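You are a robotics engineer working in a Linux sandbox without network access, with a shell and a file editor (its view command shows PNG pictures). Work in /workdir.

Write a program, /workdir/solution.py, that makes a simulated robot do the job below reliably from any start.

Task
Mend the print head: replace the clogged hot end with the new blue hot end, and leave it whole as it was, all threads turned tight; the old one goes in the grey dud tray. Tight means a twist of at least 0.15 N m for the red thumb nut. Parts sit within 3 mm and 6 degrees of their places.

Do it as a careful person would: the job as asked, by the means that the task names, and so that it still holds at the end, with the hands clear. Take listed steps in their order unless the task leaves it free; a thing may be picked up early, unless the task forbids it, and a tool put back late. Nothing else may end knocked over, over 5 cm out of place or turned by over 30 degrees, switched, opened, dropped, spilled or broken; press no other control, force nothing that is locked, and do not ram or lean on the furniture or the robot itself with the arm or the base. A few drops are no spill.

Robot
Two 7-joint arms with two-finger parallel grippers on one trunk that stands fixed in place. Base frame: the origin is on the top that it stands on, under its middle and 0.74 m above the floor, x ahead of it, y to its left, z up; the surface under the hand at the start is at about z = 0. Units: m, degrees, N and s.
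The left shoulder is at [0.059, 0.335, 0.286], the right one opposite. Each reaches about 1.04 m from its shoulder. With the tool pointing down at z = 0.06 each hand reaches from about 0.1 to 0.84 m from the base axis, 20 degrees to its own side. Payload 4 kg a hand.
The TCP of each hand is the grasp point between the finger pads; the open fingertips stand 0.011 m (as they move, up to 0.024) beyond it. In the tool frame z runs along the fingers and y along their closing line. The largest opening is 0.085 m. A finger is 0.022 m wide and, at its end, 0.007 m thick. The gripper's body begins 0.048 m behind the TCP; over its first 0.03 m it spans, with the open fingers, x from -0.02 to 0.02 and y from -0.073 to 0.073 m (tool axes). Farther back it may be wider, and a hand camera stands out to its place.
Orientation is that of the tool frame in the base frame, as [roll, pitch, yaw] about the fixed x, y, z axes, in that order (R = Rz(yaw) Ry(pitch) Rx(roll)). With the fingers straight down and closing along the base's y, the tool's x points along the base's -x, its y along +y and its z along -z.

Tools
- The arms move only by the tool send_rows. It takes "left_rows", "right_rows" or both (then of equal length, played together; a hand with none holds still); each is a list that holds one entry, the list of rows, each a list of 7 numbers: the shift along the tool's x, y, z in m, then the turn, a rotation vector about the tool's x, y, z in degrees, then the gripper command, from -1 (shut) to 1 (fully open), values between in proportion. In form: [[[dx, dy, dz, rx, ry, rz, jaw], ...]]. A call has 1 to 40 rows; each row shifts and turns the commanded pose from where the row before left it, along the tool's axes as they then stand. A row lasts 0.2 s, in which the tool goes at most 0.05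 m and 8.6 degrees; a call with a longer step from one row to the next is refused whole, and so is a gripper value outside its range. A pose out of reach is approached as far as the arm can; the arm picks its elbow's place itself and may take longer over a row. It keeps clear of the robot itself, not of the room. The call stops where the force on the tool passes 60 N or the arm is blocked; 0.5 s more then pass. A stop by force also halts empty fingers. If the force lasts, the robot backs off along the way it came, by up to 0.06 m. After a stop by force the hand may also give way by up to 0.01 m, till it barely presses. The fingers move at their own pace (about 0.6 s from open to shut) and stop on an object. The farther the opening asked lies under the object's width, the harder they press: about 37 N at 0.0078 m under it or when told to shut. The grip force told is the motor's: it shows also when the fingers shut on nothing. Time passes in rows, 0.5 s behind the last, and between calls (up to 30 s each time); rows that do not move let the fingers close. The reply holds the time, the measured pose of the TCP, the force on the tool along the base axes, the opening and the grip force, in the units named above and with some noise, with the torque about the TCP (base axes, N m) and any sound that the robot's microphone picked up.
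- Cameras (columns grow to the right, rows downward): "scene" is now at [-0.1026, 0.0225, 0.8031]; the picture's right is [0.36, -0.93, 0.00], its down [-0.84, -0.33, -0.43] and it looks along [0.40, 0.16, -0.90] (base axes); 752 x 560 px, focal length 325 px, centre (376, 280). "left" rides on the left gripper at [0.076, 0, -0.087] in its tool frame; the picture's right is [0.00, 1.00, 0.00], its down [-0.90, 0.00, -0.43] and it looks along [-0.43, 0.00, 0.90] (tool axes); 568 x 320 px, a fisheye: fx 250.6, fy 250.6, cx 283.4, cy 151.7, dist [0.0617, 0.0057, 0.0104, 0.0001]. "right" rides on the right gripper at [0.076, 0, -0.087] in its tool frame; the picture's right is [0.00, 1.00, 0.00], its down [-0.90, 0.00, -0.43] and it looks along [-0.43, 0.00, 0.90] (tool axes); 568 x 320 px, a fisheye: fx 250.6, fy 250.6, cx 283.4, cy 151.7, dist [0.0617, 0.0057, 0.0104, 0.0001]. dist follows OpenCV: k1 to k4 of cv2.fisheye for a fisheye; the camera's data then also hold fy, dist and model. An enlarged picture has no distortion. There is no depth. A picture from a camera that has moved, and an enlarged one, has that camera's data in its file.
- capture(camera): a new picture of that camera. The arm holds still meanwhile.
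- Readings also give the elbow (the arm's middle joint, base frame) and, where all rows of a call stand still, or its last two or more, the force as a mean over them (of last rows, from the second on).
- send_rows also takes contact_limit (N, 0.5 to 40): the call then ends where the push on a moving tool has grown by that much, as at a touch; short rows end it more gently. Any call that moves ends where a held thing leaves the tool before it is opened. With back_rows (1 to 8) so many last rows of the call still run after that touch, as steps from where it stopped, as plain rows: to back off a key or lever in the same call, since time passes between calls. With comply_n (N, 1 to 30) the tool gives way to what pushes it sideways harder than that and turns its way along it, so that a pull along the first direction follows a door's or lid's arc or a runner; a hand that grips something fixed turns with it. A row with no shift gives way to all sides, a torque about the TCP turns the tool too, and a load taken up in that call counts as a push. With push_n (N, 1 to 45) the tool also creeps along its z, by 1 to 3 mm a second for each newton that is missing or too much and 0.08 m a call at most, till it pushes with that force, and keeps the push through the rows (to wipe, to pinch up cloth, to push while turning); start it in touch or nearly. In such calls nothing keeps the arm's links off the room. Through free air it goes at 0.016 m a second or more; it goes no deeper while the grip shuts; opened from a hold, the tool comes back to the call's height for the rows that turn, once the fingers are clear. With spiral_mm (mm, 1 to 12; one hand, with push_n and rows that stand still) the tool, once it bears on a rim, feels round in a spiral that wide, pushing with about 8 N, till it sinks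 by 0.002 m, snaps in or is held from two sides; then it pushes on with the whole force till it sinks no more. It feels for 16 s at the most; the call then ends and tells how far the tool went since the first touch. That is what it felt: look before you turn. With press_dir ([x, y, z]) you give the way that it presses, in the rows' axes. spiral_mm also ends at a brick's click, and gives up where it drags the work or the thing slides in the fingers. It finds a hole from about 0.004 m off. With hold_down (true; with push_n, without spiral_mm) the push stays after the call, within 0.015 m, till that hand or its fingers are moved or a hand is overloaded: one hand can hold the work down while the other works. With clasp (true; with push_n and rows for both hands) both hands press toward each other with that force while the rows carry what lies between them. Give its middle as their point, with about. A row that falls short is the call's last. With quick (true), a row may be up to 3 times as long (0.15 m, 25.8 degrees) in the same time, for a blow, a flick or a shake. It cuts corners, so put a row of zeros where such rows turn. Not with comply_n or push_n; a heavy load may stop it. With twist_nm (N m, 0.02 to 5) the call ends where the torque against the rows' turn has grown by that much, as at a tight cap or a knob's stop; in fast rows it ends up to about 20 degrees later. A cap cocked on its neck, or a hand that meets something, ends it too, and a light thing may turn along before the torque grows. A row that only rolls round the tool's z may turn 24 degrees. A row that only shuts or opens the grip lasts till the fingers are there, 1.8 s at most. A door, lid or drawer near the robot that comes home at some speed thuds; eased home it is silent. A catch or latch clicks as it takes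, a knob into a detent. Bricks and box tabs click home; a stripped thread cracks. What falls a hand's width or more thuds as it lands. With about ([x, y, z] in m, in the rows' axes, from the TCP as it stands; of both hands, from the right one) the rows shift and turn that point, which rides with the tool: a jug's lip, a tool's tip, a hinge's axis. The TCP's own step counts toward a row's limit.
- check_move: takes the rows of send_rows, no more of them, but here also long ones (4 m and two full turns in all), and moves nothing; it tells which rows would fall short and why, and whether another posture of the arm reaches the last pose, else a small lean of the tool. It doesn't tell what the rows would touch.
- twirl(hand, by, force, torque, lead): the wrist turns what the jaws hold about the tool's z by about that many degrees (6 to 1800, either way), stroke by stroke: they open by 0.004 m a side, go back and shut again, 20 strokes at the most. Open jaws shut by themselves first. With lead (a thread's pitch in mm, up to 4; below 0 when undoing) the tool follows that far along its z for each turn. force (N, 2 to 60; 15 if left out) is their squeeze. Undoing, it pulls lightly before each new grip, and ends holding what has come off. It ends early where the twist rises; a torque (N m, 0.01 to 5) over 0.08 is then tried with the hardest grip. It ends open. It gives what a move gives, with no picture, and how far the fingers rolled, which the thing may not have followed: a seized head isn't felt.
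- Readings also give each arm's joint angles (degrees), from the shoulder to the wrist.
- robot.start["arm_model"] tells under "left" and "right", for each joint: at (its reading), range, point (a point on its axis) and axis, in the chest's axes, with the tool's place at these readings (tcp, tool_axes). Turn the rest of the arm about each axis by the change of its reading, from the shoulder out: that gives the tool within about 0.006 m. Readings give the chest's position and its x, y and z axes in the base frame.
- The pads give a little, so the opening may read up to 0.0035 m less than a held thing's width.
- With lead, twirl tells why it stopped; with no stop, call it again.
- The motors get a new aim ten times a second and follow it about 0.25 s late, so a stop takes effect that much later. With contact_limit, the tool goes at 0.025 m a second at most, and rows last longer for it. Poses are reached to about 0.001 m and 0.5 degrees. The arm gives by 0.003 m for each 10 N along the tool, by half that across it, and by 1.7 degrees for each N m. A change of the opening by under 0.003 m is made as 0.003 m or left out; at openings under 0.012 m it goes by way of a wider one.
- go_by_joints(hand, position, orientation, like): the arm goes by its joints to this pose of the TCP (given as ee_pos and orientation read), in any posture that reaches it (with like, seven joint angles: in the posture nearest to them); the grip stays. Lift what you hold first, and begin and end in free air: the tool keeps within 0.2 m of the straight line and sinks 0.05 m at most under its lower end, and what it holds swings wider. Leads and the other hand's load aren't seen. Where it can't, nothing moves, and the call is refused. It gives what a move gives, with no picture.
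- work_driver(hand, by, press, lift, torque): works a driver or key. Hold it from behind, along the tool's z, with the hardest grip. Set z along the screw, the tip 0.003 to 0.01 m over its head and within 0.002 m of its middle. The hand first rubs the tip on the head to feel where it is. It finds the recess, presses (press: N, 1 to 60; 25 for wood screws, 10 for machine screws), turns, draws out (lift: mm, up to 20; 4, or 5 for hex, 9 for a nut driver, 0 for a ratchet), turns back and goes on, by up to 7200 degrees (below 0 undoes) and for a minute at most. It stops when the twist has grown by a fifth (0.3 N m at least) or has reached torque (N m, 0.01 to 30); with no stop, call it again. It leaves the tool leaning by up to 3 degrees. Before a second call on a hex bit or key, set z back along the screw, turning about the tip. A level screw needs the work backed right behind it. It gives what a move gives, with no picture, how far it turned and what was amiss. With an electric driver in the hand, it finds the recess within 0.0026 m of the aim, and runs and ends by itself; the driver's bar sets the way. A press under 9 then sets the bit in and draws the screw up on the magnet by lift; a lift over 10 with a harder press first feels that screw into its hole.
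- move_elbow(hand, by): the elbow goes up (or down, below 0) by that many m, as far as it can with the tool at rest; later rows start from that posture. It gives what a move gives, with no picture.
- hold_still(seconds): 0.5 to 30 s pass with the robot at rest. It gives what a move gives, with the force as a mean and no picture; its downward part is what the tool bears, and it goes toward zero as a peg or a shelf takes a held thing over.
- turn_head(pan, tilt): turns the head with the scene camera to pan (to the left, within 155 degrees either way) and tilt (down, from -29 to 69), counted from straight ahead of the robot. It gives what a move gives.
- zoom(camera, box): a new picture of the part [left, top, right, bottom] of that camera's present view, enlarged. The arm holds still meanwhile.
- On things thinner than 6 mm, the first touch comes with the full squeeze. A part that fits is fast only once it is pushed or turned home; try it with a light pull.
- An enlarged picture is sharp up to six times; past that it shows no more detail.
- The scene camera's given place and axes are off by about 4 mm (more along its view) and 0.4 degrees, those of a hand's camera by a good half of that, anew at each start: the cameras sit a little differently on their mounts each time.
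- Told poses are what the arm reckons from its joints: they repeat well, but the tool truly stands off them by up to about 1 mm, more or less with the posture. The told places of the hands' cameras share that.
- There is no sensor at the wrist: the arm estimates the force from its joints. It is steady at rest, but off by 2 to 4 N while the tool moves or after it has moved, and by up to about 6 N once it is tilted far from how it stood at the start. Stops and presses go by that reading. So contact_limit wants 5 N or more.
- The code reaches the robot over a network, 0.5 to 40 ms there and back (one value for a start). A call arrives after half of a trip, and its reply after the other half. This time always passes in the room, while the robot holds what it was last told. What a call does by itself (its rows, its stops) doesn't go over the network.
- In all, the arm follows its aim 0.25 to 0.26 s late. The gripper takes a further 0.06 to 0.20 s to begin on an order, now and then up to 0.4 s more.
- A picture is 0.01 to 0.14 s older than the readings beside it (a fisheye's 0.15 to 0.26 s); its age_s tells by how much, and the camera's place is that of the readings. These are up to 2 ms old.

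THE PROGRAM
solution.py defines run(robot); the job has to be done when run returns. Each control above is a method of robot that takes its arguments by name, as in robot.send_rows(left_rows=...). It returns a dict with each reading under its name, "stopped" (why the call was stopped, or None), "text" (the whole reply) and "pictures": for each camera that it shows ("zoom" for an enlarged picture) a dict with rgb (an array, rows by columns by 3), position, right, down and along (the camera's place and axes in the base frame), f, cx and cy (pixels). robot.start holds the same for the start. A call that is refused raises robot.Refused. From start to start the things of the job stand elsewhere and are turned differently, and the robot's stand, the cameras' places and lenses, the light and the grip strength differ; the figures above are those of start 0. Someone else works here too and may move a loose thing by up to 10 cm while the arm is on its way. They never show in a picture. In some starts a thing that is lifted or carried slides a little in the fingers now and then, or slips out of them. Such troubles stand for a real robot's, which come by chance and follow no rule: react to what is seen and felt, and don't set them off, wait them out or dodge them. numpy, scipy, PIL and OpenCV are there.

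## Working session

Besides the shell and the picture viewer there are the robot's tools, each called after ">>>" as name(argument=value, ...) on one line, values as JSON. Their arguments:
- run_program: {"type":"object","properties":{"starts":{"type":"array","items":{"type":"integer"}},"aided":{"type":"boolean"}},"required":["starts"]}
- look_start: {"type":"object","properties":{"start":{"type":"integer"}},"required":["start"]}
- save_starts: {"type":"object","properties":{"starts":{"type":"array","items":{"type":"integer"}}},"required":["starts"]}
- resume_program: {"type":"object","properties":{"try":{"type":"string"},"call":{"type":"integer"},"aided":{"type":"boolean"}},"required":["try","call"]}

Start 0 reads:
clock: 0.0
left_ee_pos: [0.4087, 0.2107, 0.3491]
left_orientation: [179.9, -0.2, 179.8]
left_wrist_force: [0.0, 0.0, 0.0]
left_torque: [0.0, 0.0, 0.0]
left_gripper_width: 0.0853
left_grip_force: 0.0
left_joint angles: [-10.6, 10.5, -35.6, 89.1, 6.1, 82.5, 154.9]
left_elbow: [0.1311, 0.3499, 0.7]
right_ee_pos: [0.435, -0.1482, 0.3069]
right_orientation: [-180.0, 0.0, -180.0]
right_wrist_force: [0.0, 0.0, 0.0]
right_torque: [0.0, 0.0, 0.0]
right_gripper_width: 0.0853
right_grip_force: 0.0
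right_joint angles: [-2.2, 19.6, -39.1, 87.4, 12.5, 77.4, 142.1]
right_elbow: [0.197, -0.342, 0.6841]
chest position: [-0.0001, 0.0002, 0.2858]
chest axes: [[1.0, -0.0004, 0.0], [0.0004, 1.0, 0.0], [0.0, 0.0, 1.0]]
head pan, tilt: [21.4, 64.7]
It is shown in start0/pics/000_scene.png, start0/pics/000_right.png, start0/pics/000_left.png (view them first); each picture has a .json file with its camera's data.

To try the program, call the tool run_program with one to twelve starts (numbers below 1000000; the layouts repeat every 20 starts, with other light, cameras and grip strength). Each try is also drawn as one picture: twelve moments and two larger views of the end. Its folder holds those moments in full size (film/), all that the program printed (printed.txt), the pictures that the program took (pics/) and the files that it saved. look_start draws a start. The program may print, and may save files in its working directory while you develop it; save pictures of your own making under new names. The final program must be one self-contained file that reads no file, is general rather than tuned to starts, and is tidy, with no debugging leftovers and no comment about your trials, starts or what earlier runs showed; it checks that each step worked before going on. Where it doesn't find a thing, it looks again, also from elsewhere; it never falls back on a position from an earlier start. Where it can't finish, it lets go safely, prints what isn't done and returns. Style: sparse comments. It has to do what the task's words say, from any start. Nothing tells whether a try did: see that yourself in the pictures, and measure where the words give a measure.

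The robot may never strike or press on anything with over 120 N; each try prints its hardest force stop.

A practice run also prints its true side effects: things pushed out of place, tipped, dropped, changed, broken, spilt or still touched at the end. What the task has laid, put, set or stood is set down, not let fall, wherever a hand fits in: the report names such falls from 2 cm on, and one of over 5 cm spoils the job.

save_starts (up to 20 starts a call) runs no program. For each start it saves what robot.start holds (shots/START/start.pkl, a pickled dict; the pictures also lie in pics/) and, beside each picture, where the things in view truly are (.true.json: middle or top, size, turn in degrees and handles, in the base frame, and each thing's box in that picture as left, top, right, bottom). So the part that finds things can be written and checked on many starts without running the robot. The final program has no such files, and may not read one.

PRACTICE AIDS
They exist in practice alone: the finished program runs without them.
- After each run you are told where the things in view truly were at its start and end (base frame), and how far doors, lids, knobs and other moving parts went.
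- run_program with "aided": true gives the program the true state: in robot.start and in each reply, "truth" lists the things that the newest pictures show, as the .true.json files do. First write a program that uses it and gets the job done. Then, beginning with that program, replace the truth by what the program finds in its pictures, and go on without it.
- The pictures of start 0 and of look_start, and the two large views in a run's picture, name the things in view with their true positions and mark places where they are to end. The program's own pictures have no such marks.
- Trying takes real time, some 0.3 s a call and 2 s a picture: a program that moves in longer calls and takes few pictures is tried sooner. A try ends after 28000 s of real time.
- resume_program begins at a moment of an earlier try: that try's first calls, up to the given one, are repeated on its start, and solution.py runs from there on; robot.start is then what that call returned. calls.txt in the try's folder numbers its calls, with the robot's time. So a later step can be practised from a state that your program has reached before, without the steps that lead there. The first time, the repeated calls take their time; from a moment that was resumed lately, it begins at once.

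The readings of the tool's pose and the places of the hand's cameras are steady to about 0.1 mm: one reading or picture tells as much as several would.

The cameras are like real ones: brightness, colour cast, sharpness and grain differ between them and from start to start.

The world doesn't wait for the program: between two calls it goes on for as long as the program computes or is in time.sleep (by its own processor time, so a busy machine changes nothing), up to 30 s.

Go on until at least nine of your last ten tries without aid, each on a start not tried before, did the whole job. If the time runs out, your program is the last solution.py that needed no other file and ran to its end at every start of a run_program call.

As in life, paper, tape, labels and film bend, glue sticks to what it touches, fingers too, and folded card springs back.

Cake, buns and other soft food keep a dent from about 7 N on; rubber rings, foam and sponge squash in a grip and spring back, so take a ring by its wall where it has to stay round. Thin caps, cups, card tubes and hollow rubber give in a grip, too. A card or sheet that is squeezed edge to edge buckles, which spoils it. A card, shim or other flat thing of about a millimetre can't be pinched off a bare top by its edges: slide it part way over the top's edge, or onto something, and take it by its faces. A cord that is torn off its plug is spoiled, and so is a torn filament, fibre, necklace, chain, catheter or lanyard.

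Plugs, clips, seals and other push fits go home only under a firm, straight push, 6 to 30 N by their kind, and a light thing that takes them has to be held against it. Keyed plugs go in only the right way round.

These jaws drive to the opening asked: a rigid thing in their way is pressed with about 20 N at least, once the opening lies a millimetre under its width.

```bash
cd /workdir; ls -laR . | head -50; cat start0/pics/*.json; nproc; free -g; python3 -V; pip list 2>/dev/null
```

```text
.:
total 16
drwxr-xr-x  4 agent agent 4096 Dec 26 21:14 .
drwxr-xr-x 22 root  root  4096 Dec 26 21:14 ..
drwxr-xr-x  2 agent agent 4096 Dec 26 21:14 pics
drwxr-xr-x  3 agent agent 4096 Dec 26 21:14 start0

./pics:
total 8
drwxr-xr-x 2 agent agent 4096 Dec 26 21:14 .
drwxr-xr-x 4 agent agent 4096 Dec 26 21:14 ..

./start0:
total 12
drwxr-xr-x 3 agent agent 4096 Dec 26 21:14 .
drwxr-xr-x 4 agent agent 4096 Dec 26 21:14 ..
drwxr-xr-x 2 agent agent 4096 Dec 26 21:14 pics

./start0/pics:
total 1168
drwxr-xr-x 2 agent agent   4096 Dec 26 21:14 .
drwxr-xr-x 3 agent agent   4096 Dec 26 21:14 ..
-rw-r--r-- 1 agent agent    271 Jan  1  1970 000_left.json
-rw-r--r-- 1 agent agent 231581 Jan  1  1970 000_left.png
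-rw-r--r-- 1 agent agent    271 Jan  1  1970 000_right.json
-rw-r--r-- 1 agent agent 252507 Jan  1  1970 000_right.png
-rw-r--r-- 1 agent agent    198 Jan  1  1970 000_scene.json
-rw-r--r-- 1 agent agent 685272 Jan  1  1970 000_scene.png
{"position": [0.3334, 0.2099, 0.4366], "right": [0.0036, 1.0, 0.0012], "down": [0.9045, -0.0038, 0.4266], "along": [0.4266, -0.0004, -0.9045], "f": 250.6, "cx": 283.4, "cy": 151.7, "fy": 250.6, "dist": [0.0617, 0.0057, 0.0104, 0.0001], "model": "fisheye", "age_s": 0.242}{"position": [0.36, -0.1492, 0.3932], "right": [0.0005, 1.0, -0.0001], "down": [0.9027, -0.0003, 0.4304], "along": [0.4304, -0.0003, -0.9027], "f": 250.6, "cx": 283.4, "cy": 151.7, "fy": 250.6, "dist": [0.0617, 0.0057, 0.0104, 0.0001], "model": "fisheye", "age_s": 0.164}{"position": [-0.1026, 0.0225, 0.8031], "right": [0.3646, -0.9312, 0.0], "down": [-0.8415, -0.3295, -0.428], "along": [0.3986, 0.1561, -0.9038], "f": 324.9, "cx": 376.0, "cy": 280.0, "age_s": 0.027}2
               total        used        free      shared  buff/cache   available
Mem:               3           0           3           0           0           3
Swap:              0           0           0
Python 3.13.15
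```

View /workdir/start0/pics/000_scene.png

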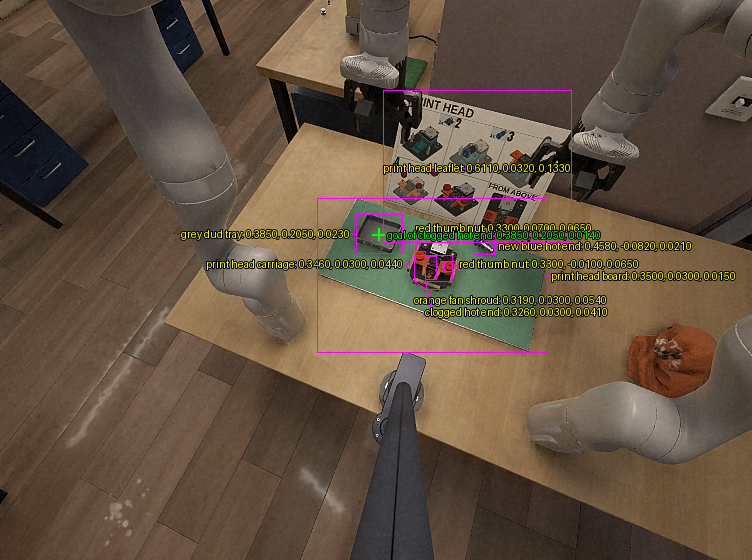

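View /workdir/start0/pics/000_right.png

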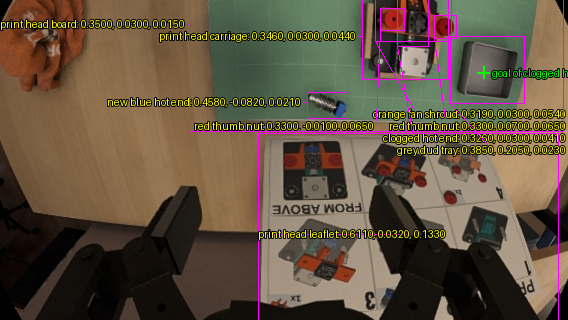

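View /workdir/start0/pics/000_left.png

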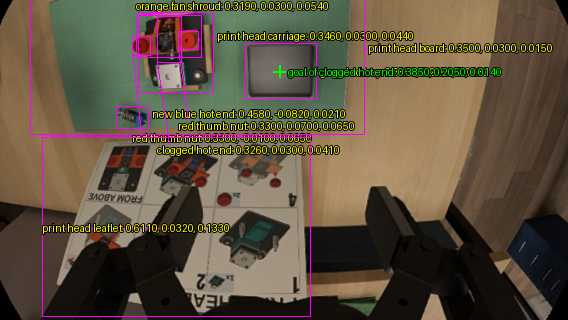

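>>> save_starts(starts=[0,1,2,3,4,5,6,7,8,9,10,11,12,13,14,15,16,17,18,19])

```text
shots/0: start.pkl, pics/000_scene.true.json, pics/000_right.true.json, pics/000_left.true.json
shots/1: start.pkl, pics/000_scene.true.json, pics/000_right.true.json, pics/000_left.true.json
shots/2: start.pkl, pics/000_scene.true.json, pics/000_right.true.json, pics/000_left.true.json
shots/3: start.pkl, pics/000_scene.true.json, pics/000_right.true.json, pics/000_left.true.json
shots/4: start.pkl, pics/000_scene.true.json, pics/000_right.true.json, pics/000_left.true.json
shots/5: start.pkl, pics/000_scene.true.json, pics/000_right.true.json, pics/000_left.true.json
shots/6: start.pkl, pics/000_scene.true.json, pics/000_right.true.json, pics/000_left.true.json
shots/7: start.pkl, pics/000_scene.true.json, pics/000_right.true.json, pics/000_left.true.json
shots/8: start.pkl, pics/000_scene.true.json, pics/000_right.true.json, pics/000_left.true.json
shots/9: start.pkl, pics/000_scene.true.json, pics/000_right.true.json, pics/000_left.true.json
shots/10: start.pkl, pics/000_scene.true.json, pics/000_right.true.json, pics/000_left.true.json
shots/11: start.pkl, pics/000_scene.true.json, pics/000_right.true.json, pics/000_left.true.json
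shots/12: start.pkl, pics/000_scene.true.json, pics/000_right.true.json, pics/000_left.true.json
shots/13: start.pkl, pics/000_scene.true.json, pics/000_right.true.json, pics/000_left.true.json
shots/14: start.pkl, pics/000_scene.true.json, pics/000_right.true.json, pics/000_left.true.json
shots/15: start.pkl, pics/000_scene.true.json, pics/000_right.true.json, pics/000_left.true.json
shots/16: start.pkl, pics/000_scene.true.json, pics/000_right.true.json, pics/000_left.true.json
shots/17: start.pkl, pics/000_scene.true.json, pics/000_right.true.json, pics/000_left.true.json
shots/18: start.pkl, pics/000_scene.true.json, pics/000_right.true.json, pics/000_left.true.json
shots/19: start.pkl, pics/000_scene.true.json, pics/000_right.true.json, pics/000_left.true.json
```

```bash
cd /workdir; python3 -c "
import numpy, scipy, cv2, PIL; print(numpy.__version__, scipy.__version__, cv2.__version__, PIL.__version__)
try:
    import matplotlib; print(matplotlib.__version__)
except Exception as e: print(e)
"; ls shots shots/0 shots/0/pics; cat shots/0/pics/*scene.true.json
```

```text
2.3.5 1.16.1 4.12.0 12.3.0
No module named 'matplotlib'
shots:
0
1
10
11
12
13
14
15
16
17
18
19
2
3
4
5
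6
7
8
9

shots/0:
pics
start.pkl

shots/0/pics:
000_left.json
000_left.png
000_left.true.json
000_right.json
000_right.png
000_right.true.json
000_scene.json
000_scene.png
000_scene.true.json
{"time_s": 0.0, "things": [{"name": "new blue hot end", "centre": [0.458, -0.082, 0.021], "size": [0.022, 0.066, 0.022], "yaw": 158.0, "tilt": 0, "foot_top_z": [0.01, 0.032], "box": [473, 236, 494, 254]}, {"name": "orange fan shroud", "centre": [0.319, 0.03, 0.054], "size": [0.1, 0.054, 0.026], "yaw": -90.0, "tilt": 0, "foot_top_z": [0.041, 0.067], "box": [414, 255, 452, 281]}, {"name": "red thumb nut", "centre": [0.33, 0.07, 0.065], "size": [0.024, 0.024, 0.017], "yaw": -90.0, "tilt": 0, "foot_top_z": [0.057, 0.074], "box": [415, 251, 425, 261]}, {"name": "red thumb nut", "centre": [0.33, -0.01, 0.065], "size": [0.024, 0.024, 0.017], "yaw": -90.0, "tilt": 0, "foot_top_z": [0.057, 0.074], "box": [444, 261, 455, 271]}, {"name": "clogged hot end", "centre": [0.326, 0.03, 0.041], "size": [0.022, 0.066, 0.022], "yaw": -90.0, "tilt": 0, "foot_top_z": [0.03, 0.052], "box": [425, 256, 436, 279]}, {"name": "dud tray", "top": [0.385, 0.205, 0.014], "size": [0.104, 0.084], "yaw": -90.0}, {"name": "print head carriage", "centre": [0.346, 0.03, 0.044], "size": [0.104, 0.116, 0.044], "yaw": -90.0, "tilt": 0, "foot_top_z": [0.022, 0.066], "box": [409, 238, 457, 289]}, {"name": "print head leaflet", "centre": [0.611, 0.032, 0.133], "size": [0.42, 0.193, 0.265], "yaw": -89.0, "tilt": 0, "foot_top_z": [0.0, 0.265], "box": [383, 90, 571, 242]}, {"name": "grey dud tray", "centre": [0.385, 0.205, 0.023], "size": [0.11, 0.09, 0.026], "yaw": -90.0, "tilt": 0, "foot_top_z": [0.01, 0.036], "box": [356, 214, 402, 253]}, {"name": "print head board", "centre": [0.35, 0.03, 0.015], "size": [0.58, 0.28, 0.03],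 "yaw": -90.0, "tilt": 0, "foot_top_z": [0.0, 0.03], "box": [317, 198, 547, 352]}]}
```

```bash
cd /workdir; cat > dump.py <<'E'
import json,pickle,numpy as np
np.set_printoptions(precision=3,suppress=True,linewidth=200)
for s in range(20):
    d=json.load(open(f'shots/{s}/pics/000_scene.true.json'))
    st=pickle.load(open(f'shots/{s}/start.pkl','rb'))
    print('---',s,st['left_ee_pos'],st['right_ee_pos'],st['head pan, tilt'],st['pictures']['scene']['position'],st['pictures']['scene']['f'])
    for t in sorted(d['things'],key=lambda t:t['name']):
        print('   ',t['name'],t.get('centre',t.get('top')),t['size'],t['yaw'],t.get('tilt'))
print(st.keys()); print(st['text']); print(st['arm_model']); print({k:v for k,v in st['pictures']['left'].items() if k!='rgb'})
E
python3 dump.py
```

```text
--- 0 [0.4087, 0.2107, 0.3491] [0.435, -0.1482, 0.3069] [21.4, 64.7] [-0.103  0.022  0.803] 324.9
    clogged hot end [0.326, 0.03, 0.041] [0.022, 0.066, 0.022] -90.0 0
    dud tray [0.385, 0.205, 0.014] [0.104, 0.084] -90.0 None
    grey dud tray [0.385, 0.205, 0.023] [0.11, 0.09, 0.026] -90.0 0
    new blue hot end [0.458, -0.082, 0.021] [0.022, 0.066, 0.022] 158.0 0
    orange fan shroud [0.319, 0.03, 0.054] [0.1, 0.054, 0.026] -90.0 0
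    print head board [0.35, 0.03, 0.015] [0.58, 0.28, 0.03] -90.0 0
    print head carriage [0.346, 0.03, 0.044] [0.104, 0.116, 0.044] -90.0 0
    print head leaflet [0.611, 0.032, 0.133] [0.42, 0.193, 0.265] -89.0 0
    red thumb nut [0.33, 0.07, 0.065] [0.024, 0.024, 0.017] -90.0 0
    red thumb nut [0.33, -0.01, 0.065] [0.024, 0.024, 0.017] -90.0 0
--- 1 [0.4231, 0.1806, 0.3434] [0.4923, -0.2309, 0.2942] [-4.9, 62.1] [-0.096 -0.005  0.806] 353.2
    clogged hot end [0.326, -0.02, 0.041] [0.022, 0.066, 0.022] -90.0 0
    dud tray [0.385, 0.155, 0.014] [0.104, 0.084] -90.0 None
    grey dud tray [0.385, 0.155, 0.023] [0.11, 0.09, 0.026] -90.0 0
    new blue hot end [0.423, -0.137, 0.021] [0.022, 0.066, 0.022] -21.0 0
    orange fan shroud [0.319, -0.02, 0.054] [0.1, 0.054, 0.026] -90.0 0
    print head board [0.35, -0.02, 0.015] [0.58, 0.28, 0.03] -90.0 0
    print head carriage [0.346, -0.02, 0.044] [0.104, 0.116, 0.044] -90.0 0
    print head leaflet [0.614, -0.023, 0.133] [0.42, 0.193, 0.265] -93.0 0
    red thumb nut [0.33, 0.02, 0.065] [0.024, 0.024, 0.017] -90.0 0
    red thumb nut [0.33, -0.06, 0.065] [0.024, 0.024, 0.017] -90.0 0
--- 2 [0.5397, 0.0569, 0.321] [0.4146, -0.4516, 0.2762] [-10.0, 59.2] [-0.093 -0.012  0.809] 323.0
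    clogged hot end [0.326, -0.12, 0.041] [0.022, 0.066, 0.022] -90.0 0
    dud tray [0.385, 0.055, 0.014] [0.104, 0.084] -90.0 None
    grey dud tray [0.385, 0.055, 0.023] [0.11, 0.09, 0.026] -90.0 0
    new blue hot end [0.372, -0.328, 0.021] [0.022, 0.066, 0.022] 120.0 0Traceback (most recent call last):
  File "/workdir/dump.py", line 8, in <module>
    print('   ',t['name'],t.get('centre',t.get('top')),t['size'],t['yaw'],t.get('tilt'))
                                                       ~^^^^^^^^
KeyError: 'size'
```

```bash
cd /workdir; sed -i "s/t\['size'\],t\['yaw'\],t.get('tilt')/t.get('size'),t.get('yaw'),t.get('tilt'), {k:v for k,v in t.items() if k not in ('name','centre','top','size','yaw','tilt','box','foot_top_z')} or ''/" dump.py; python3 dump.py
```

```text
--- 0 [0.4087, 0.2107, 0.3491] [0.435, -0.1482, 0.3069] [21.4, 64.7] [-0.103  0.022  0.803] 324.9
    clogged hot end [0.326, 0.03, 0.041] [0.022, 0.066, 0.022] -90.0 0 
    dud tray [0.385, 0.205, 0.014] [0.104, 0.084] -90.0 None 
    grey dud tray [0.385, 0.205, 0.023] [0.11, 0.09, 0.026] -90.0 0 
    new blue hot end [0.458, -0.082, 0.021] [0.022, 0.066, 0.022] 158.0 0 
    orange fan shroud [0.319, 0.03, 0.054] [0.1, 0.054, 0.026] -90.0 0 
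    print head board [0.35, 0.03, 0.015] [0.58, 0.28, 0.03] -90.0 0 
    print head carriage [0.346, 0.03, 0.044] [0.104, 0.116, 0.044] -90.0 0 
    print head leaflet [0.611, 0.032, 0.133] [0.42, 0.193, 0.265] -89.0 0 
    red thumb nut [0.33, 0.07, 0.065] [0.024, 0.024, 0.017] -90.0 0 
    red thumb nut [0.33, -0.01, 0.065] [0.024, 0.024, 0.017] -90.0 0 
--- 1 [0.4231, 0.1806, 0.3434] [0.4923, -0.2309, 0.2942] [-4.9, 62.1] [-0.096 -0.005  0.806] 353.2
    clogged hot end [0.326, -0.02, 0.041] [0.022, 0.066, 0.022] -90.0 0 
    dud tray [0.385, 0.155, 0.014] [0.104, 0.084] -90.0 None 
    grey dud tray [0.385, 0.155, 0.023] [0.11, 0.09, 0.026] -90.0 0 
    new blue hot end [0.423, -0.137, 0.021] [0.022, 0.066, 0.022] -21.0 0 
    orange fan shroud [0.319, -0.02, 0.054] [0.1, 0.054, 0.026] -90.0 0 
    print head board [0.35, -0.02, 0.015] [0.58, 0.28, 0.03] -90.0 0 
    print head carriage [0.346, -0.02, 0.044] [0.104, 0.116, 0.044] -90.0 0 
    print head leaflet [0.614, -0.023, 0.133] [0.42, 0.193, 0.265] -93.0 0 
    red thumb nut [0.33, 0.02, 0.065] [0.024, 0.024, 0.017] -90.0 0 
    red thumb nut [0.33, -0.06, 0.065] [0.024, 0.024, 0.017] -90.0 0 
--- 2 [0.5397, 0.0569, 0.321] [0.4146, -0.4516, 0.2762] [-10.0, 59.2] [-0.093 -0.012  0.809] 323.0
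    clogged hot end [0.326, -0.12, 0.041] [0.022, 0.066, 0.022] -90.0 0 
    dud tray [0.385, 0.055, 0.014] [0.104, 0.084] -90.0 None 
    grey dud tray [0.385, 0.055, 0.023] [0.11, 0.09, 0.026] -90.0 0 
    new blue hot end [0.372, -0.328, 0.021] [0.022, 0.066, 0.022] 120.0 0 
    orange club t-shirt [0.315, -0.734, 0.033] None None None {'corners': [[0.342, -0.846, 0.006], [0.41, -0.753, 0.019], [0.241, -0.635, 0.006], [0.214, -0.685, 0.001]], 'top_z': 0.115, 'own_corners': [[0.249, -0.737, 0.002], [0.305, -0.739, 0.001], [0.343, -0.833, 0.001], [0.257, -0.656, 0.006]], 'lies_open': 0.2, 'neck': [0.397, -0.74, 0.002]}
    orange fan shroud [0.319, -0.12, 0.054] [0.1, 0.054, 0.026] -90.0 0 
    print head board [0.35, -0.12, 0.015] [0.58, 0.28, 0.03] -90.0 0 
    print head carriage [0.346, -0.12, 0.044] [0.104, 0.116, 0.044] -90.0 0 
    print head leaflet [0.613, -0.161, 0.133] [0.42, 0.193, 0.265] -87.0 0 
    red thumb nut [0.33, -0.08, 0.065] [0.024, 0.024, 0.017] -90.0 0 
    red thumb nut [0.33, -0.16, 0.065] [0.024, 0.024, 0.017] -90.0 0 
--- 3 [0.4394, 0.1352, 0.2837] [0.4973, -0.2201, 0.2848] [1.5, 65.2] [-0.099  0.002  0.802] 376.4
    clogged hot end [0.326, -0.02, 0.041] [0.022, 0.066, 0.022] -90.0 0 
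    dud tray [0.35, 0.111, 0.014] [0.104, 0.084] -30.0 None 
    grey dud tray [0.35, 0.111, 0.023] [0.11, 0.09, 0.026] -30.0 0 
    new blue hot end [0.365, -0.226, 0.021] [0.022, 0.066, 0.022] 47.0 0 
    orange fan shroud [0.319, -0.02, 0.054] [0.1, 0.054, 0.026] -90.0 0 
    print head board [0.35, -0.02, 0.015] [0.58, 0.28, 0.03] -90.0 0 
    print head carriage [0.346, -0.02, 0.044] [0.104, 0.116, 0.044] -90.0 0 
    print head leaflet [0.609, -0.068, 0.133] [0.42, 0.193, 0.265] -91.0 0 
    red thumb nut [0.33, 0.02, 0.065] [0.024, 0.024, 0.017] -90.0 0 
    red thumb nut [0.33, -0.06, 0.065] [0.024, 0.024, 0.017] -90.0 0 
--- 4 [0.4149, 0.1979, 0.2755] [0.4953, -0.2235, 0.2848] [7.9, 60.2] [-0.094  0.009  0.808] 333.9
    clogged hot end [0.326, -0.02, 0.041] [0.022, 0.066, 0.022] -90.0 0 
    dud tray [0.385, 0.155, 0.014] [0.104, 0.084] -90.0 None 
    grey dud tray [0.385, 0.155, 0.023] [0.11, 0.09, 0.026] -90.0 0 
    new blue hot end [0.356, -0.149, 0.021] [0.022, 0.066, 0.022] 151.0 0 
    orange fan shroud [0.319, -0.02, 0.054] [0.1, 0.054, 0.026] -90.0 0 
    print head board [0.35, -0.02, 0.015] [0.58, 0.28, 0.03] -90.0 0 
    print head carriage [0.346, -0.02, 0.044] [0.104, 0.116, 0.044] -90.0 0 
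    print head leaflet [0.606, -0.04, 0.133] [0.42, 0.193, 0.265] -91.0 0 
    red thumb nut [0.33, 0.02, 0.065] [0.024, 0.024, 0.017] -90.0 0 
    red thumb nut [0.33, -0.06, 0.065] [0.024, 0.024, 0.017] -90.0 0 
--- 5 [0.4479, 0.103, 0.2829] [0.3516, -0.2967, 0.3688] [6.7, 68.8] [-0.104  0.007  0.799] 291.1
    clogged hot end [0.276, -0.07, 0.041] [0.022, 0.066, 0.022] -90.0 0 
    dud tray [0.335, 0.105, 0.014] [0.104, 0.084] -90.0 None 
    grey dud tray [0.335, 0.105, 0.023] [0.11, 0.09, 0.026] -90.0 0 
    new blue hot end [0.295, -0.218, 0.021] [0.022, 0.066, 0.022] -179.0 0 
    orange fan shroud [0.269, -0.07, 0.054] [0.1, 0.054, 0.026] -90.0 0 
    print head board [0.3, -0.07, 0.015] [0.58, 0.28, 0.03] -90.0 0 
    print head carriage [0.296, -0.07, 0.044] [0.104, 0.116, 0.044] -90.0 0 
    print head leaflet [0.568, -0.051, 0.133] [0.42, 0.193, 0.265] -92.0 0 
    red thumb nut [0.28, -0.03, 0.065] [0.024, 0.024, 0.017] -90.0 0 
    red thumb nut [0.28, -0.11, 0.065] [0.024, 0.024, 0.017] -90.0 0 
--- 6 [0.4812, 0.2524, 0.2943] [0.4408, -0.1304, 0.303] [0.1, 68.8] [-0.104  0.     0.799] 312.9
    clogged hot end [0.276, 0.03, 0.041] [0.022, 0.066, 0.022] -90.0 0 
    dud tray [0.335, 0.205, 0.014] [0.104, 0.084] -90.0 None 
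    grey dud tray [0.335, 0.205, 0.023] [0.11, 0.09, 0.026] -90.0 0 
    new blue hot end [0.326, -0.178, 0.021] [0.022, 0.066, 0.022] -81.0 0 
    orange fan shroud [0.269, 0.03, 0.054] [0.1, 0.054, 0.026] -90.0 0 
    print head board [0.3, 0.03, 0.015] [0.58, 0.28, 0.03] -90.0 0 
    print head carriage [0.296, 0.03, 0.044] [0.104, 0.116, 0.044] -90.0 0 
    print head leaflet [0.564, 0.031, 0.133] [0.42, 0.193, 0.265] -92.0 0 
    red thumb nut [0.28, 0.07, 0.065] [0.024, 0.024, 0.017] -90.0 0 
    red thumb nut [0.28, -0.01, 0.065] [0.024, 0.024, 0.017] -90.0 0 
--- 7 [0.3597, 0.1101, 0.3532] [0.4278, -0.1689, 0.3687] [-16.2, 49.9] [-0.085 -0.022  0.821] 291.1
    clogged hot end [0.326, -0.02, 0.041] [0.022, 0.066, 0.022] -90.0 0 
    dud tray [0.385, 0.155, 0.014] [0.104, 0.084] -90.0 None 
    grey dud tray [0.385, 0.155, 0.023] [0.11, 0.09, 0.026] -90.0 0 
    new blue hot end [0.504, -0.19, 0.011] [0.022, 0.066, 0.022] -72.0 90 
    orange fan shroud [0.319, -0.02, 0.054] [0.1, 0.054, 0.026] -90.0 0 
    print head board [0.35, -0.02, 0.015] [0.58, 0.28, 0.03] -90.0 0 
    print head carriage [0.346, -0.02, 0.044] [0.104, 0.116, 0.044] -90.0 0 
    print head leaflet [0.617, 0.004, 0.133] [0.42, 0.193, 0.265] -90.0 0 
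    red thumb nut [0.33, 0.02, 0.065] [0.024, 0.024, 0.017] -90.0 0 
    red thumb nut [0.33, -0.06, 0.065] [0.024, 0.024, 0.017] -90.0 0 
--- 8 [0.5414, 0.0465, 0.3125] [0.3505, -0.2973, 0.3522] [-12.0, 58.7] [-0.093 -0.014  0.81 ] 297.4
    clogged hot end [0.326, -0.12, 0.041] [0.022, 0.066, 0.022] -90.0 0 
    dud tray [0.385, 0.055, 0.014] [0.104, 0.084] -90.0 None 
    grey dud tray [0.385, 0.055, 0.023] [0.11, 0.09, 0.026] -90.0 0 
    new blue hot end [0.46, -0.193, 0.021] [0.022, 0.066, 0.022] -22.0 0 
    orange fan shroud [0.319, -0.12, 0.054] [0.1, 0.054, 0.026] -90.0 0 
    print head board [0.35, -0.12, 0.015] [0.58, 0.28, 0.03] -90.0 0 
    print head carriage [0.346, -0.12, 0.044] [0.104, 0.116, 0.044] -90.0 0 
    print head leaflet [0.618, -0.137, 0.133] [0.42, 0.193, 0.265] -92.0 0 
    red thumb nut [0.33, -0.08, 0.065] [0.024, 0.024, 0.017] -90.0 0 
    red thumb nut [0.33, -0.16, 0.065] [0.024, 0.024, 0.017] -90.0 0 
--- 9 [0.542, 0.0394, 0.3158] [0.4917, -0.4654, 0.2739] [-23.3, 56.0] [-0.094 -0.028  0.813] 317.2
    clogged hot end [0.326, -0.12, 0.041] [0.022, 0.066, 0.022] -90.0 0 
    dud tray [0.385, 0.055, 0.014] [0.104, 0.084] -90.0 None 
    grey dud tray [0.385, 0.055, 0.023] [0.11, 0.09, 0.026] -90.0 0 
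    new blue hot end [0.387, -0.317, 0.021] [0.022, 0.066, 0.022] 95.0 0 
    orange club t-shirt [0.315, -0.734, 0.033] None None None {'corners': [[0.342, -0.846, 0.006], [0.41, -0.753, 0.019], [0.241, -0.635, 0.006], [0.214, -0.685, 0.001]], 'top_z': 0.115, 'own_corners': [[0.249, -0.737, 0.002], [0.305, -0.739, 0.001], [0.343, -0.833, 0.001], [0.257, -0.656, 0.006]], 'lies_open': 0.2, 'neck': [0.397, -0.74, 0.002]}
    orange fan shroud [0.319, -0.12, 0.054] [0.1, 0.054, 0.026] -90.0 0 
    print head board [0.35, -0.12, 0.015] [0.58, 0.28, 0.03] -90.0 0 
    print head carriage [0.346, -0.12, 0.044] [0.104, 0.116, 0.044] -90.0 0 
    print head leaflet [0.621, -0.157, 0.133] [0.42, 0.193, 0.265] -89.0 0 
    red thumb nut [0.33, -0.08, 0.065] [0.024, 0.024, 0.017] -90.0 0 
    red thumb nut [0.33, -0.16, 0.065] [0.024, 0.024, 0.017] -90.0 0 
--- 10 [0.4411, 0.1306, 0.327] [0.4281, -0.1687, 0.3642] [7.3, 51.5] [-0.084  0.01   0.819] 286.3
    clogged hot end [0.326, -0.02, 0.041] [0.022, 0.066, 0.022] -90.0 0 
    dud tray [0.385, 0.155, 0.014] [0.104, 0.084] -90.0 None 
    grey dud tray [0.385, 0.155, 0.023] [0.11, 0.09, 0.026] -90.0 0 
    new blue hot end [0.406, -0.14, 0.021] [0.022, 0.066, 0.022] 99.0 0 
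    orange fan shroud [0.319, -0.02, 0.054] [0.1, 0.054, 0.026] -90.0 0 
    print head board [0.35, -0.02, 0.015] [0.58, 0.28, 0.03] -90.0 0 
    print head carriage [0.346, -0.02, 0.044] [0.104, 0.116, 0.044] -90.0 0 
    print head leaflet [0.613, -0.024, 0.133] [0.42, 0.193, 0.265] -93.0 0 
    red thumb nut [0.33, 0.02, 0.065] [0.024, 0.024, 0.017] -90.0 0 
    red thumb nut [0.33, -0.06, 0.065] [0.024, 0.024, 0.017] -90.0 0 
--- 11 [0.3636, 0.0987, 0.3632] [0.4605, -0.2886, 0.3248] [1.0, 60.2] [-0.093  0.001  0.808] 372.4
    clogged hot end [0.276, -0.02, 0.041] [0.022, 0.066, 0.022] -90.0 0 
    dud tray [0.335, 0.155, 0.014] [0.104, 0.084] -90.0 None 
    grey dud tray [0.335, 0.155, 0.023] [0.11, 0.09, 0.026] -90.0 0 
    new blue hot end [0.391, -0.229, 0.021] [0.022, 0.066, 0.022] 124.0 0 
    orange fan shroud [0.269, -0.02, 0.054] [0.1, 0.054, 0.026] -90.0 0 
    print head board [0.3, -0.02, 0.015] [0.58, 0.28, 0.03] -90.0 0 
    print head carriage [0.296, -0.02, 0.044] [0.104, 0.116, 0.044] -90.0 0 
    print head leaflet [0.563, 0.007, 0.133] [0.42, 0.193, 0.265] -88.0 0 
    red thumb nut [0.28, 0.02, 0.065] [0.024, 0.024, 0.017] -90.0 0 
    red thumb nut [0.28, -0.06, 0.065] [0.024, 0.024, 0.017] -90.0 0 
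--- 12 [0.4025, 0.2228, 0.325] [0.4296, -0.1645, 0.3427] [2.7, 68.8] [-0.104  0.003  0.799] 372.6
    clogged hot end [0.276, 0.03, 0.041] [0.022, 0.066, 0.022] -90.0 0 
    dud tray [0.335, 0.205, 0.014] [0.104, 0.084] -90.0 None 
    grey dud tray [0.335, 0.205, 0.023] [0.11, 0.09, 0.026] -90.0 0 
    new blue hot end [0.339, -0.177, 0.021] [0.022, 0.066, 0.022] -34.0 0 
    orange fan shroud [0.269, 0.03, 0.054] [0.1, 0.054, 0.026] -90.0 0 
    print head board [0.3, 0.03, 0.015] [0.58, 0.28, 0.03] -90.0 0 
    print head carriage [0.296, 0.03, 0.044] [0.104, 0.116, 0.044] -90.0 0 
    print head leaflet [0.565, 0.03, 0.133] [0.42, 0.193, 0.265] -90.0 0 
    red thumb nut [0.28, 0.07, 0.065] [0.024, 0.024, 0.017] -90.0 0 
    red thumb nut [0.28, -0.01, 0.065] [0.024, 0.024, 0.017] -90.0 0 
--- 13 [0.4769, 0.2604, 0.3158] [0.4332, -0.1545, 0.3293] [21.4, 53.1] [-0.09   0.027  0.817] 328.6
    clogged hot end [0.326, 0.03, 0.041] [0.022, 0.066, 0.022] -90.0 0 
    dud tray [0.385, 0.205, 0.014] [0.104, 0.084] -90.0 None 
    grey dud tray [0.385, 0.205, 0.023] [0.11, 0.09, 0.026] -90.0 0 
    new blue hot end [0.458, -0.158, 0.021] [0.022, 0.066, 0.022] -97.0 0 
    orange fan shroud [0.319, 0.03, 0.054] [0.1, 0.054, 0.026] -90.0 0 
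    print head board [0.35, 0.03, 0.015] [0.58, 0.28, 0.03] -90.0 0 
    print head carriage [0.346, 0.03, 0.044] [0.104, 0.116, 0.044] -90.0 0 
    print head leaflet [0.609, -0.051, 0.133] [0.42, 0.193, 0.265] -90.0 0 
    red thumb nut [0.33, 0.07, 0.065] [0.024, 0.024, 0.017] -90.0 0 
    red thumb nut [0.33, -0.01, 0.065] [0.024, 0.024, 0.017] -90.0 0 
--- 14 [0.364, 0.0927, 0.3516] [0.4294, -0.1645, 0.2737] [-19.9, 53.1] [-0.09  -0.025  0.817] 316.3
    clogged hot end [0.276, -0.02, 0.041] [0.022, 0.066, 0.022] -90.0 0 
    dud tray [0.335, 0.155, 0.014] [0.104, 0.084] -90.0 None 
    grey dud tray [0.335, 0.155, 0.023] [0.11, 0.09, 0.026] -90.0 0 
    new blue hot end [0.308, -0.183, 0.021] [0.022, 0.066, 0.022] 66.0 0 
    orange fan shroud [0.269, -0.02, 0.054] [0.1, 0.054, 0.026] -90.0 0 
    print head board [0.3, -0.02, 0.015] [0.58, 0.28, 0.03] -90.0 0 
    print head carriage [0.296, -0.02, 0.044] [0.104, 0.116, 0.044] -90.0 0 
    print head leaflet [0.567, -0.052, 0.133] [0.42, 0.193, 0.265] -91.0 0 
    red thumb nut [0.28, 0.02, 0.065] [0.024, 0.024, 0.017] -90.0 0 
    red thumb nut [0.28, -0.06, 0.065] [0.024, 0.024, 0.017] -90.0 0 
--- 15 [0.4532, 0.078, 0.3654] [0.369, -0.2757, 0.3708] [-1.6, 59.3] [-0.092 -0.002  0.809] 297.1
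    clogged hot end [0.326, -0.07, 0.041] [0.022, 0.066, 0.022] -90.0 0 
    dud tray [0.385, 0.105, 0.014] [0.104, 0.084] -90.0 None 
    grey dud tray [0.385, 0.105, 0.023] [0.11, 0.09, 0.026] -90.0 0 
    new blue hot end [0.468, -0.258, 0.021] [0.022, 0.066, 0.022] 40.0 0 
    orange fan shroud [0.319, -0.07, 0.054] [0.1, 0.054, 0.026] -90.0 0 
    print head board [0.35, -0.07, 0.015] [0.58, 0.28, 0.03] -90.0 0 
    print head carriage [0.346, -0.07, 0.044] [0.104, 0.116, 0.044] -90.0 0 
    print head leaflet [0.622, -0.008, 0.133] [0.42, 0.193, 0.265] -90.0 0 
    red thumb nut [0.33, -0.03, 0.065] [0.024, 0.024, 0.017] -90.0 0 
    red thumb nut [0.33, -0.11, 0.065] [0.024, 0.024, 0.017] -90.0 0 
--- 16 [0.5372, 0.4244, 0.2728] [0.3679, -0.0787, 0.3264] [5.3, 60.0] [-0.093  0.006  0.808] 382.8
    clogged hot end [0.326, 0.08, 0.041] [0.022, 0.066, 0.022] -90.0 0 
    dud tray [0.385, 0.255, 0.014] [0.104, 0.084] -90.0 None 
    folded cleaning cloth [0.94, 0.41, 0.13] [0.161, 0.168, 0.02] 180.0 0 
    grey dud tray [0.385, 0.255, 0.023] [0.11, 0.09, 0.026] -90.0 0 
    new blue hot end [0.383, -0.051, 0.021] [0.022, 0.066, 0.022] -77.0 0 
    orange fan shroud [0.319, 0.08, 0.054] [0.1, 0.054, 0.026] -90.0 0 
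    print head board [0.35, 0.08, 0.015] [0.58, 0.28, 0.03] -90.0 0 
    print head carriage [0.346, 0.08, 0.044] [0.104, 0.116, 0.044] -90.0 0 
    print head leaflet [0.616, 0.161, 0.133] [0.42, 0.193, 0.265] -92.0 0 
    red thumb nut [0.33, 0.12, 0.065] [0.024, 0.024, 0.017] -90.0 0 
    red thumb nut [0.33, 0.04, 0.065] [0.024, 0.024, 0.017] -90.0 0 
--- 17 [0.4098, 0.2079, 0.3712] [0.4724, -0.2676, 0.285] [-17.8, 66.1] [-0.103 -0.018  0.801] 328.0
    clogged hot end [0.276, -0.02, 0.041] [0.022, 0.066, 0.022] -90.0 0 
    dud tray [0.335, 0.155, 0.014] [0.104, 0.084] -90.0 None 
    grey dud tray [0.335, 0.155, 0.023] [0.11, 0.09, 0.026] -90.0 0 
    new blue hot end [0.378, -0.092, 0.021] [0.022, 0.066, 0.022] 1.0 0 
    orange fan shroud [0.269, -0.02, 0.054] [0.1, 0.054, 0.026] -90.0 0 
    print head board [0.3, -0.02, 0.015] [0.58, 0.28, 0.03] -90.0 0 
    print head carriage [0.296, -0.02, 0.044] [0.104, 0.116, 0.044] -90.0 0 
    print head leaflet [0.568, 0.05, 0.133] [0.42, 0.193, 0.265] -90.0 0 
    red thumb nut [0.28, 0.02, 0.065] [0.024, 0.024, 0.017] -90.0 0 
    red thumb nut [0.28, -0.06, 0.065] [0.024, 0.024, 0.017] -90.0 0 
--- 18 [0.39, 0.2435, 0.3657] [0.4309, -0.161, 0.3337] [-14.3, 68.8] [-0.105 -0.014  0.799] 360.9
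    clogged hot end [0.276, 0.03, 0.041] [0.022, 0.066, 0.022] -90.0 0 
    dud tray [0.335, 0.205, 0.014] [0.104, 0.084] -90.0 None 
    grey dud tray [0.335, 0.205, 0.023] [0.11, 0.09, 0.026] -90.0 0 
    new blue hot end [0.324, -0.163, 0.021] [0.022, 0.066, 0.022] 71.0 0 
    orange fan shroud [0.269, 0.03, 0.054] [0.1, 0.054, 0.026] -90.0 0 
    print head board [0.3, 0.03, 0.015] [0.58, 0.28, 0.03] -90.0 0 
    print head carriage [0.296, 0.03, 0.044] [0.104, 0.116, 0.044] -90.0 0 
    print head leaflet [0.563, 0.014, 0.133] [0.42, 0.193, 0.265] -87.0 0 
    red thumb nut [0.28, 0.07, 0.065] [0.024, 0.024, 0.017] -90.0 0 
    red thumb nut [0.28, -0.01, 0.065] [0.024, 0.024, 0.017] -90.0 0 
--- 19 [0.3694, 0.0725, 0.3435] [0.4631, -0.285, 0.2843] [17.2, 68.8] [-0.106  0.017  0.799] 290.8
    clogged hot end [0.326, -0.07, 0.041] [0.022, 0.066, 0.022] -90.0 0 
    dud tray [0.385, 0.105, 0.014] [0.104, 0.084] -90.0 None 
    grey dud tray [0.385, 0.105, 0.023] [0.11, 0.09, 0.026] -90.0 0 
    new blue hot end [0.442, -0.224, 0.021] [0.022, 0.066, 0.022] -134.0 0 
    orange fan shroud [0.319, -0.07, 0.054] [0.1, 0.054, 0.026] -90.0 0 
    print head board [0.35, -0.07, 0.015] [0.58, 0.28, 0.03] -90.0 0 
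    print head carriage [0.346, -0.07, 0.044] [0.104, 0.116, 0.044] -90.0 0 
    print head leaflet [0.616, -0.032, 0.133] [0.42, 0.193, 0.265] -87.0 0 
    red thumb nut [0.33, -0.03, 0.065] [0.024, 0.024, 0.017] -90.0 0 
    red thumb nut [0.33, -0.11, 0.065] [0.024, 0.024, 0.017] -90.0 0 
dict_keys(['stopped', 'text', 'clock', 'left_ee_pos', 'left_orientation', 'left_wrist_force', 'left_torque', 'left_gripper_width', 'left_grip_force', 'left_joint angles', 'left_elbow', 'right_ee_pos', 'right_orientation', 'right_wrist_force', 'right_torque', 'right_gripper_width', 'right_grip_force', 'right_joint angles', 'right_elbow', 'chest position', 'chest axes', 'head pan, tilt', 'pictures', 'arm_model'])
clock: 0.0
left_ee_pos: [0.3694, 0.0725, 0.3435]
left_orientation: [180.0, 0.0, 180.0]
left_wrist_force: [0.0, 0.0, 0.0]
left_torque: [0.0, 0.0, 0.0]
left_gripper_width: 0.0853
left_grip_force: 0.0
left_joint angles: [23.7, 13.8, -20.8, 84.9, 4.9, 82.2, 135.4]
left_elbow: [0.1521, 0.2959, 0.6951]
right_ee_pos: [0.4631, -0.285, 0.2843]
right_orientation: [180.0, 0.0, 179.9]
right_wrist_force: [0.0, 0.0, 0.0]
right_torque: [0.0, 0.0, 0.0]
right_gripper_width: 0.0853
right_grip_force: 0.2
right_joint angles: [-41.8, 38.9, -84.6, 92.0, 38.9, 85.0, 134.7]
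right_elbow: [0.2461, -0.5111, 0.6169]
chest position: [0.0001, -0.0001, 0.2858]
chest axes: [[1.0, -0.0004, 0.0], [0.0004, 1.0, 0.0], [0.0, 0.0, 1.0]]
head pan, tilt: [17.2, 68.8]
{'left': {'at': [23.71, 13.79, -20.79, 84.88, 4.92, 82.23, 135.4], 'range': [[-175.0, 175.0], [-126.0, 126.0], [-175.0, 175.0], [2.0, 145.0], [-175.0, 175.0], [-117.0, 117.0], [-175.0, 175.0]], 'point': [[0.06, 0.33, -0.1283], [0.0622, 0.3349, 0.0], [0.1106, 0.3206, 0.2044], [0.1521, 0.2959, 0.4092], [0.2947, 0.1462, 0.3815], [0.3693, 0.0724, 0.3672], [0.3692, 0.0724, 0.1998]], 'axis': [[0.0, 0.0, -1.0], [0.4022, 0.9156, 0.0], [0.2182, -0.0958, 0.9712], [0.6915, 0.7174, -0.0846], [0.7053, -0.6959, -0.1353], [0.7024, 0.7118, 0.0005], [0.0002, 0.0004, -1.0]], 'slides': [False, False, False, False, False, False, False], 'tcp': [0.3693, 0.0724, 0.0577], 'tool_axes': [[-1.0, 0.0004, -0.0002], [0.0004, 1.0, 0.0004], [0.0002, 0.0004, -1.0]]}, 'right': {'at': [-41.78, 38.94, -84.57, 91.97, 38.92, 85.04, 134.66], 'range': [[-175.0, 175.0], [-126.0, 126.0], [-175.0, 175.0], [2.0, 145.0], [-175.0, 175.0], [-117.0, 117.0], [-175.0, 175.0]], 'point': [[0.06, -0.33, -0.1283], [0.0564, -0.334, 0.0], [0.1508, -0.4269, 0.1637], [0.2461, -0.5112, 0.3313], [0.3891, -0.36, 0.3173], [0.4633, -0.285, 0.3082], [0.4632, -0.2849, 0.1407]], 'axis': [[0.0, 0.0, 1.0], [0.6662, 0.7458, 0.0], [-0.4687, 0.4187, -0.7778], [-0.5144, 0.5864, 0.6257], [-0.7015, -0.7074, 0.0862], [-0.7101, 0.7042, -0.0003], [-0.0003, 0.0, 1.0]], 'slides': [False, False, False, False, False, False, False], 'tcp': [0.4632, -0.2849, -0.0013], 'tool_axes': [[-1.0, 0.0018, -0.0003], [0.0018, 1.0, 0.0], [0.0003, 0.0, -1.0]]}}
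{'position': array([0.294, 0.073, 0.431]), 'right': array([0.001, 1.   , 0.001]), 'down': array([ 0.902, -0.001,  0.431]), 'along': array([ 0.431,  0.001, -0.902]), 'f': 250.6, 'cx': 283.4, 'cy': 151.7, 'fy': 250.6, 'dist': array([0.062, 0.006, 0.01 , 0.   ]), 'model': 'fisheye', 'age_s': 0.181}
```

```bash
cd /workdir; mkdir -p dev; cat > dev/base.py <<'E'
import numpy as np, cv2, pickle
from scipy.spatial.transform import Rotation as Rot
np.set_printoptions(precision=4,suppress=True,linewidth=200)

def down(yaw=0.0, pitch=0.0, roll=0.0):
    return (Rot.from_euler('z',yaw,degrees=True)*Rot.from_euler('y',pitch,degrees=True)*Rot.from_euler('x',roll,degrees=True)).as_matrix()@np.diag([-1.,1,-1])

class Arm:
    def __init__(s, robot, side):
        s.r=robot; s.side=side; s.last=robot.start; s.jaw=1.0
        s.sync()
    def sync(s):
        s.p=np.array(s.last[s.side+'_ee_pos']); s.R=Rot.from_euler('xyz',s.last[s.side+'_orientation'],degrees=True).as_matrix()
    def rows(s,p,R,step,turn,jaw):
        p=np.array(p,float)
        rv=Rot.from_matrix(s.R.T@R).as_rotvec(degrees=True)
        n=int(max(1,np.ceil(np.linalg.norm(p-s.p)/step),np.ceil(np.linalg.norm(rv)/turn)))
        out=[];Rc=s.R.copy();dR=Rot.from_rotvec(rv/n,degrees=True).as_matrix()
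        for i in range(n):
            out.append([*(Rc.T@(p-s.p)/n),*(rv/n),jaw]); Rc=Rc@dR
        return [[float(v) for v in r] for r in out]
    def send(s,rows,**kw):
        for i in range(0,len(rows),40):
            s.last=s.r.send_rows(**{s.side+'_rows':[rows[i:i+40]]},**kw)
            if s.last['stopped']: print('stopped',s.last['stopped']); break
        return s.last
    def go(s,p,R=None,step=0.04,turn=8,jaw=None,**kw):
        if R is None:R=s.R
        if jaw is not None:s.jaw=jaw
        s.send(s.rows(p,R,step,turn,s.jaw),**kw)
        s.p=np.array(p,float);s.R=R
        if s.last['stopped']: s.sync()
        return s.last
    def grip(s,w):
        s.jaw=float(np.clip(w/0.085*2-1,-1,1))
        return s.send([[0,0,0,0,0,0,s.jaw]])
    def show(s,tag=''):
        l=s.last;k=s.side
        print(tag,'t',l['clock'],'p',l[k+'_ee_pos'],'o',l[k+'_orientation'],'F',l[k+'_wrist_force'],'T',l[k+'_torque'],'w',l[k+'_gripper_width'],'g',l[k+'_grip_force'],'j',l[k+'_joint angles'])
def truth(rep,name):
    t=rep['truth']
    if isinstance(t,dict): t=t.get('things',t)
    return [x for x in t if x['name']==name]
E
cat > dev/e1.py <<'E'
def run(robot):
    print(robot.start.get('truth'))
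    L=Arm(robot,'left');R=Arm(robot,'right')
    L.go([0.35,0.40,0.33],down())
    print(L.last['text']); print(L.last['pictures'].keys())
    R.go([0.42,-0.3,0.3],down())
    robot.turn_head(pan=0,tilt=50)
    robot.capture(camera='scene')
    robot.zoom(camera='scene',box=[270,150,450,290])
    R.go([0.42,0.03,0.3],down(0,-30))
    robot.zoom(camera='right',box=[120,0,440,220])
    R.go([0.33,0.03,0.11],down(0,0))
    robot.zoom(camera='right',box=[190,20,380,180])
    R.go([0.38,0.03,0.12],down(0,25))
    robot.zoom(camera='right',box=[190,60,380,220])
    R.go([0.35,0.03,0.13],down(90,0))
    robot.zoom(camera='right',box=[190,20,380,180])
    R.go([0.33,0.03,0.11],down(90,-25))
    robot.zoom(camera='right',box=[190,40,380,200])
    R.go([0.33,0.03,0.11],down(0,-25))
    robot.zoom(camera='right',box=[190,40,380,200])
    R.go([0.45,-0.082,0.08],down(0,0))
    robot.zoom(camera='right',box=[190,20,380,180])
    R.show()
E
cat dev/base.py dev/e1.py > solution.py
```

```text
(no output)
```

>>> run_program(starts=[0], aided=true)

```text
start 0: the program ran to its end; ended at 22 s after 19 calls; force stops 0; side effects: none; picture: runs/002_start0/film.png
truly, at the start (base frame, m): new blue hot end middle [0.458, -0.082, 0.021], turned 158.0 degrees; orange fan shroud middle [0.319, 0.03, 0.054], turned -90.0 degrees; red thumb nut middle [0.33, 0.07, 0.065], turned -90.0 degrees; red thumb nut middle [0.33, -0.01, 0.065], turned -90.0 degrees; clogged hot end middle [0.326, 0.03, 0.041], turned -90.0 degrees; dud tray top [0.385, 0.205, 0.014], turned -90.0 degrees; print head carriage middle [0.346, 0.03, 0.044], turned -90.0 degrees; print head leaflet middle [0.611, 0.032, 0.133], turned -89.0 degrees; grey dud tray middle [0.385, 0.205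, 0.023], turned -90.0 degrees; print head board middle [0.35, 0.03, 0.015], turned -90.0 degrees
truly, at the end (base frame, m): new blue hot end middle [0.458, -0.082, 0.021], turned 158.0 degrees; orange fan shroud middle [0.319, 0.03, 0.054], turned -90.0 degrees; red thumb nut middle [0.33, 0.07, 0.065], turned -90.0 degrees; red thumb nut middle [0.33, -0.01, 0.065], turned -90.0 degrees; clogged hot end middle [0.326, 0.03, 0.041], turned -90.0 degrees; dud tray top [0.385, 0.205, 0.014], turned -90.0 degrees; print head carriage middle [0.346, 0.03, 0.044], turned -90.0 degrees; print head board middle [0.35, 0.03, 0.015], turned -90.0 degrees; print head leaflet middle [0.611, 0.032, 0.133], turned -89.0 degrees; grey dud tray middle [0.385, 0.205, 0.023], turned -90.0 degrees
[{'name': 'new blue hot end', 'centre': [0.458, -0.082, 0.021], 'size': [0.022, 0.066, 0.022], 'yaw': 158.0, 'tilt': 0, 'foot_top_z': [0.01, 0.032]}, {'name': 'orange fan shroud', 'centre': [0.319, 0.03, 0.054], 'size': [0.1, 0.054, 0.026], 'yaw': -90.0, 'tilt': 0, 'foot_top_z': [0.041, 0.067]}, {'name': 'red thumb nut', 'centre': [0.33, 0.07, 0.065], 'size': [0.024, 0.024, 0.017], 'yaw': -90.0, 'tilt': 0, 'foot_top_z': [0.057, 0.074]}, {'name': 'red thumb nut', 'centre': [0.33, -0.01, 0.065], 'size': [0.024, 0.024, 0.017], 'yaw': -90.0, 'tilt': 0, 'foot_top_z': [0.057, 0.074]}, {'name': 'clogged hot end', 'centre': [0.326, 0.03, 0.041], 'size': [0.022, 0.066, 0.022], 'yaw': -90.0, 'tilt': 0, 'foot_top_z': [0.03, 0.052]}, {'name': 'dud tray', 'top': [0.385, 0.205, 0.014], 'size': [0.104, 0.084], 'yaw': -90.0}, {'name': 'print head carriage', 'centre': [0.346, 0.03, 0.044], 'size': [0.104, 0.116, 0.044], 'yaw': -90.0, 'tilt': 0, 'foot_top_z': [0.022, 0.066]}, {'name': 'print head leaflet',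 'centre': [0.611, 0.032, 0.133], 'size': [0.42, 0.193, 0.265], 'yaw': -89.0, 'tilt': 0, 'foot_top_z': [0.0, 0.265]}, {'name': 'grey dud tray', 'centre': [0.385, 0.205, 0.023], 'size': [0.11, 0.09, 0.026], 'yaw': -90.0, 'tilt': 0, 'foot_top_z': [0.01, 0.036]}, {'name': 'print head board', 'centre': [0.35, 0.03, 0.015], 'size': [0.58, 0.28, 0.03], 'yaw': -90.0, 'tilt': 0, 'foot_top_z': [0.0, 0.03]}]
clock: 3.0
left_ee_pos: [0.3496, 0.4005, 0.3299]
left_orientation: [-179.6, 0.0, 179.8]
left_wrist_force: [0.1, 0.0, 0.8]
left_torque: [0.11, -0.11, 0.19]
left_gripper_width: 0.0853
left_grip_force: 0.0
left_joint angles: [-92.5, 17.2, -96.5, 102.0, 17.0, 80.4, 173.1]
left_elbow: [0.0421, 0.448, 0.69]
right_ee_pos: [0.435, -0.1483, 0.3068]
right_orientation: [-180.0, 0.0, -180.0]
right_wrist_force: [-0.1, 0.1, 0.1]
right_torque: [-0.04, -0.01, 0.03]
right_gripper_width: 0.0853
right_grip_force: 0.0
right_joint angles: [-2.3, 19.6, -39.1, 87.5, 12.5, 77.4, 142.1]
right_elbow: [0.197, -0.342, 0.6841]
left joints allow a turn about the tool's z of: [60.0, -360.0]
chest position: [-0.0001, 0.0002, 0.2858]
chest axes: [[1.0, 0.0, 0.0], [0.0, 1.0, 0.0], [0.0, 0.0, 1.0]]
head pan, tilt: [21.4, 64.7]
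dict_keys([])
 t 22.0 p [0.4499, -0.0818, 0.0807] o [179.7, -0.2, 179.9] F [-0.2, -1.3, 0.7] T [0.14, -0.18, 0.06] w 0.0853 g 0.1 j [9.1, 42.7, -36.3, 100.1, 32.2, 48.0, 119.7]
```

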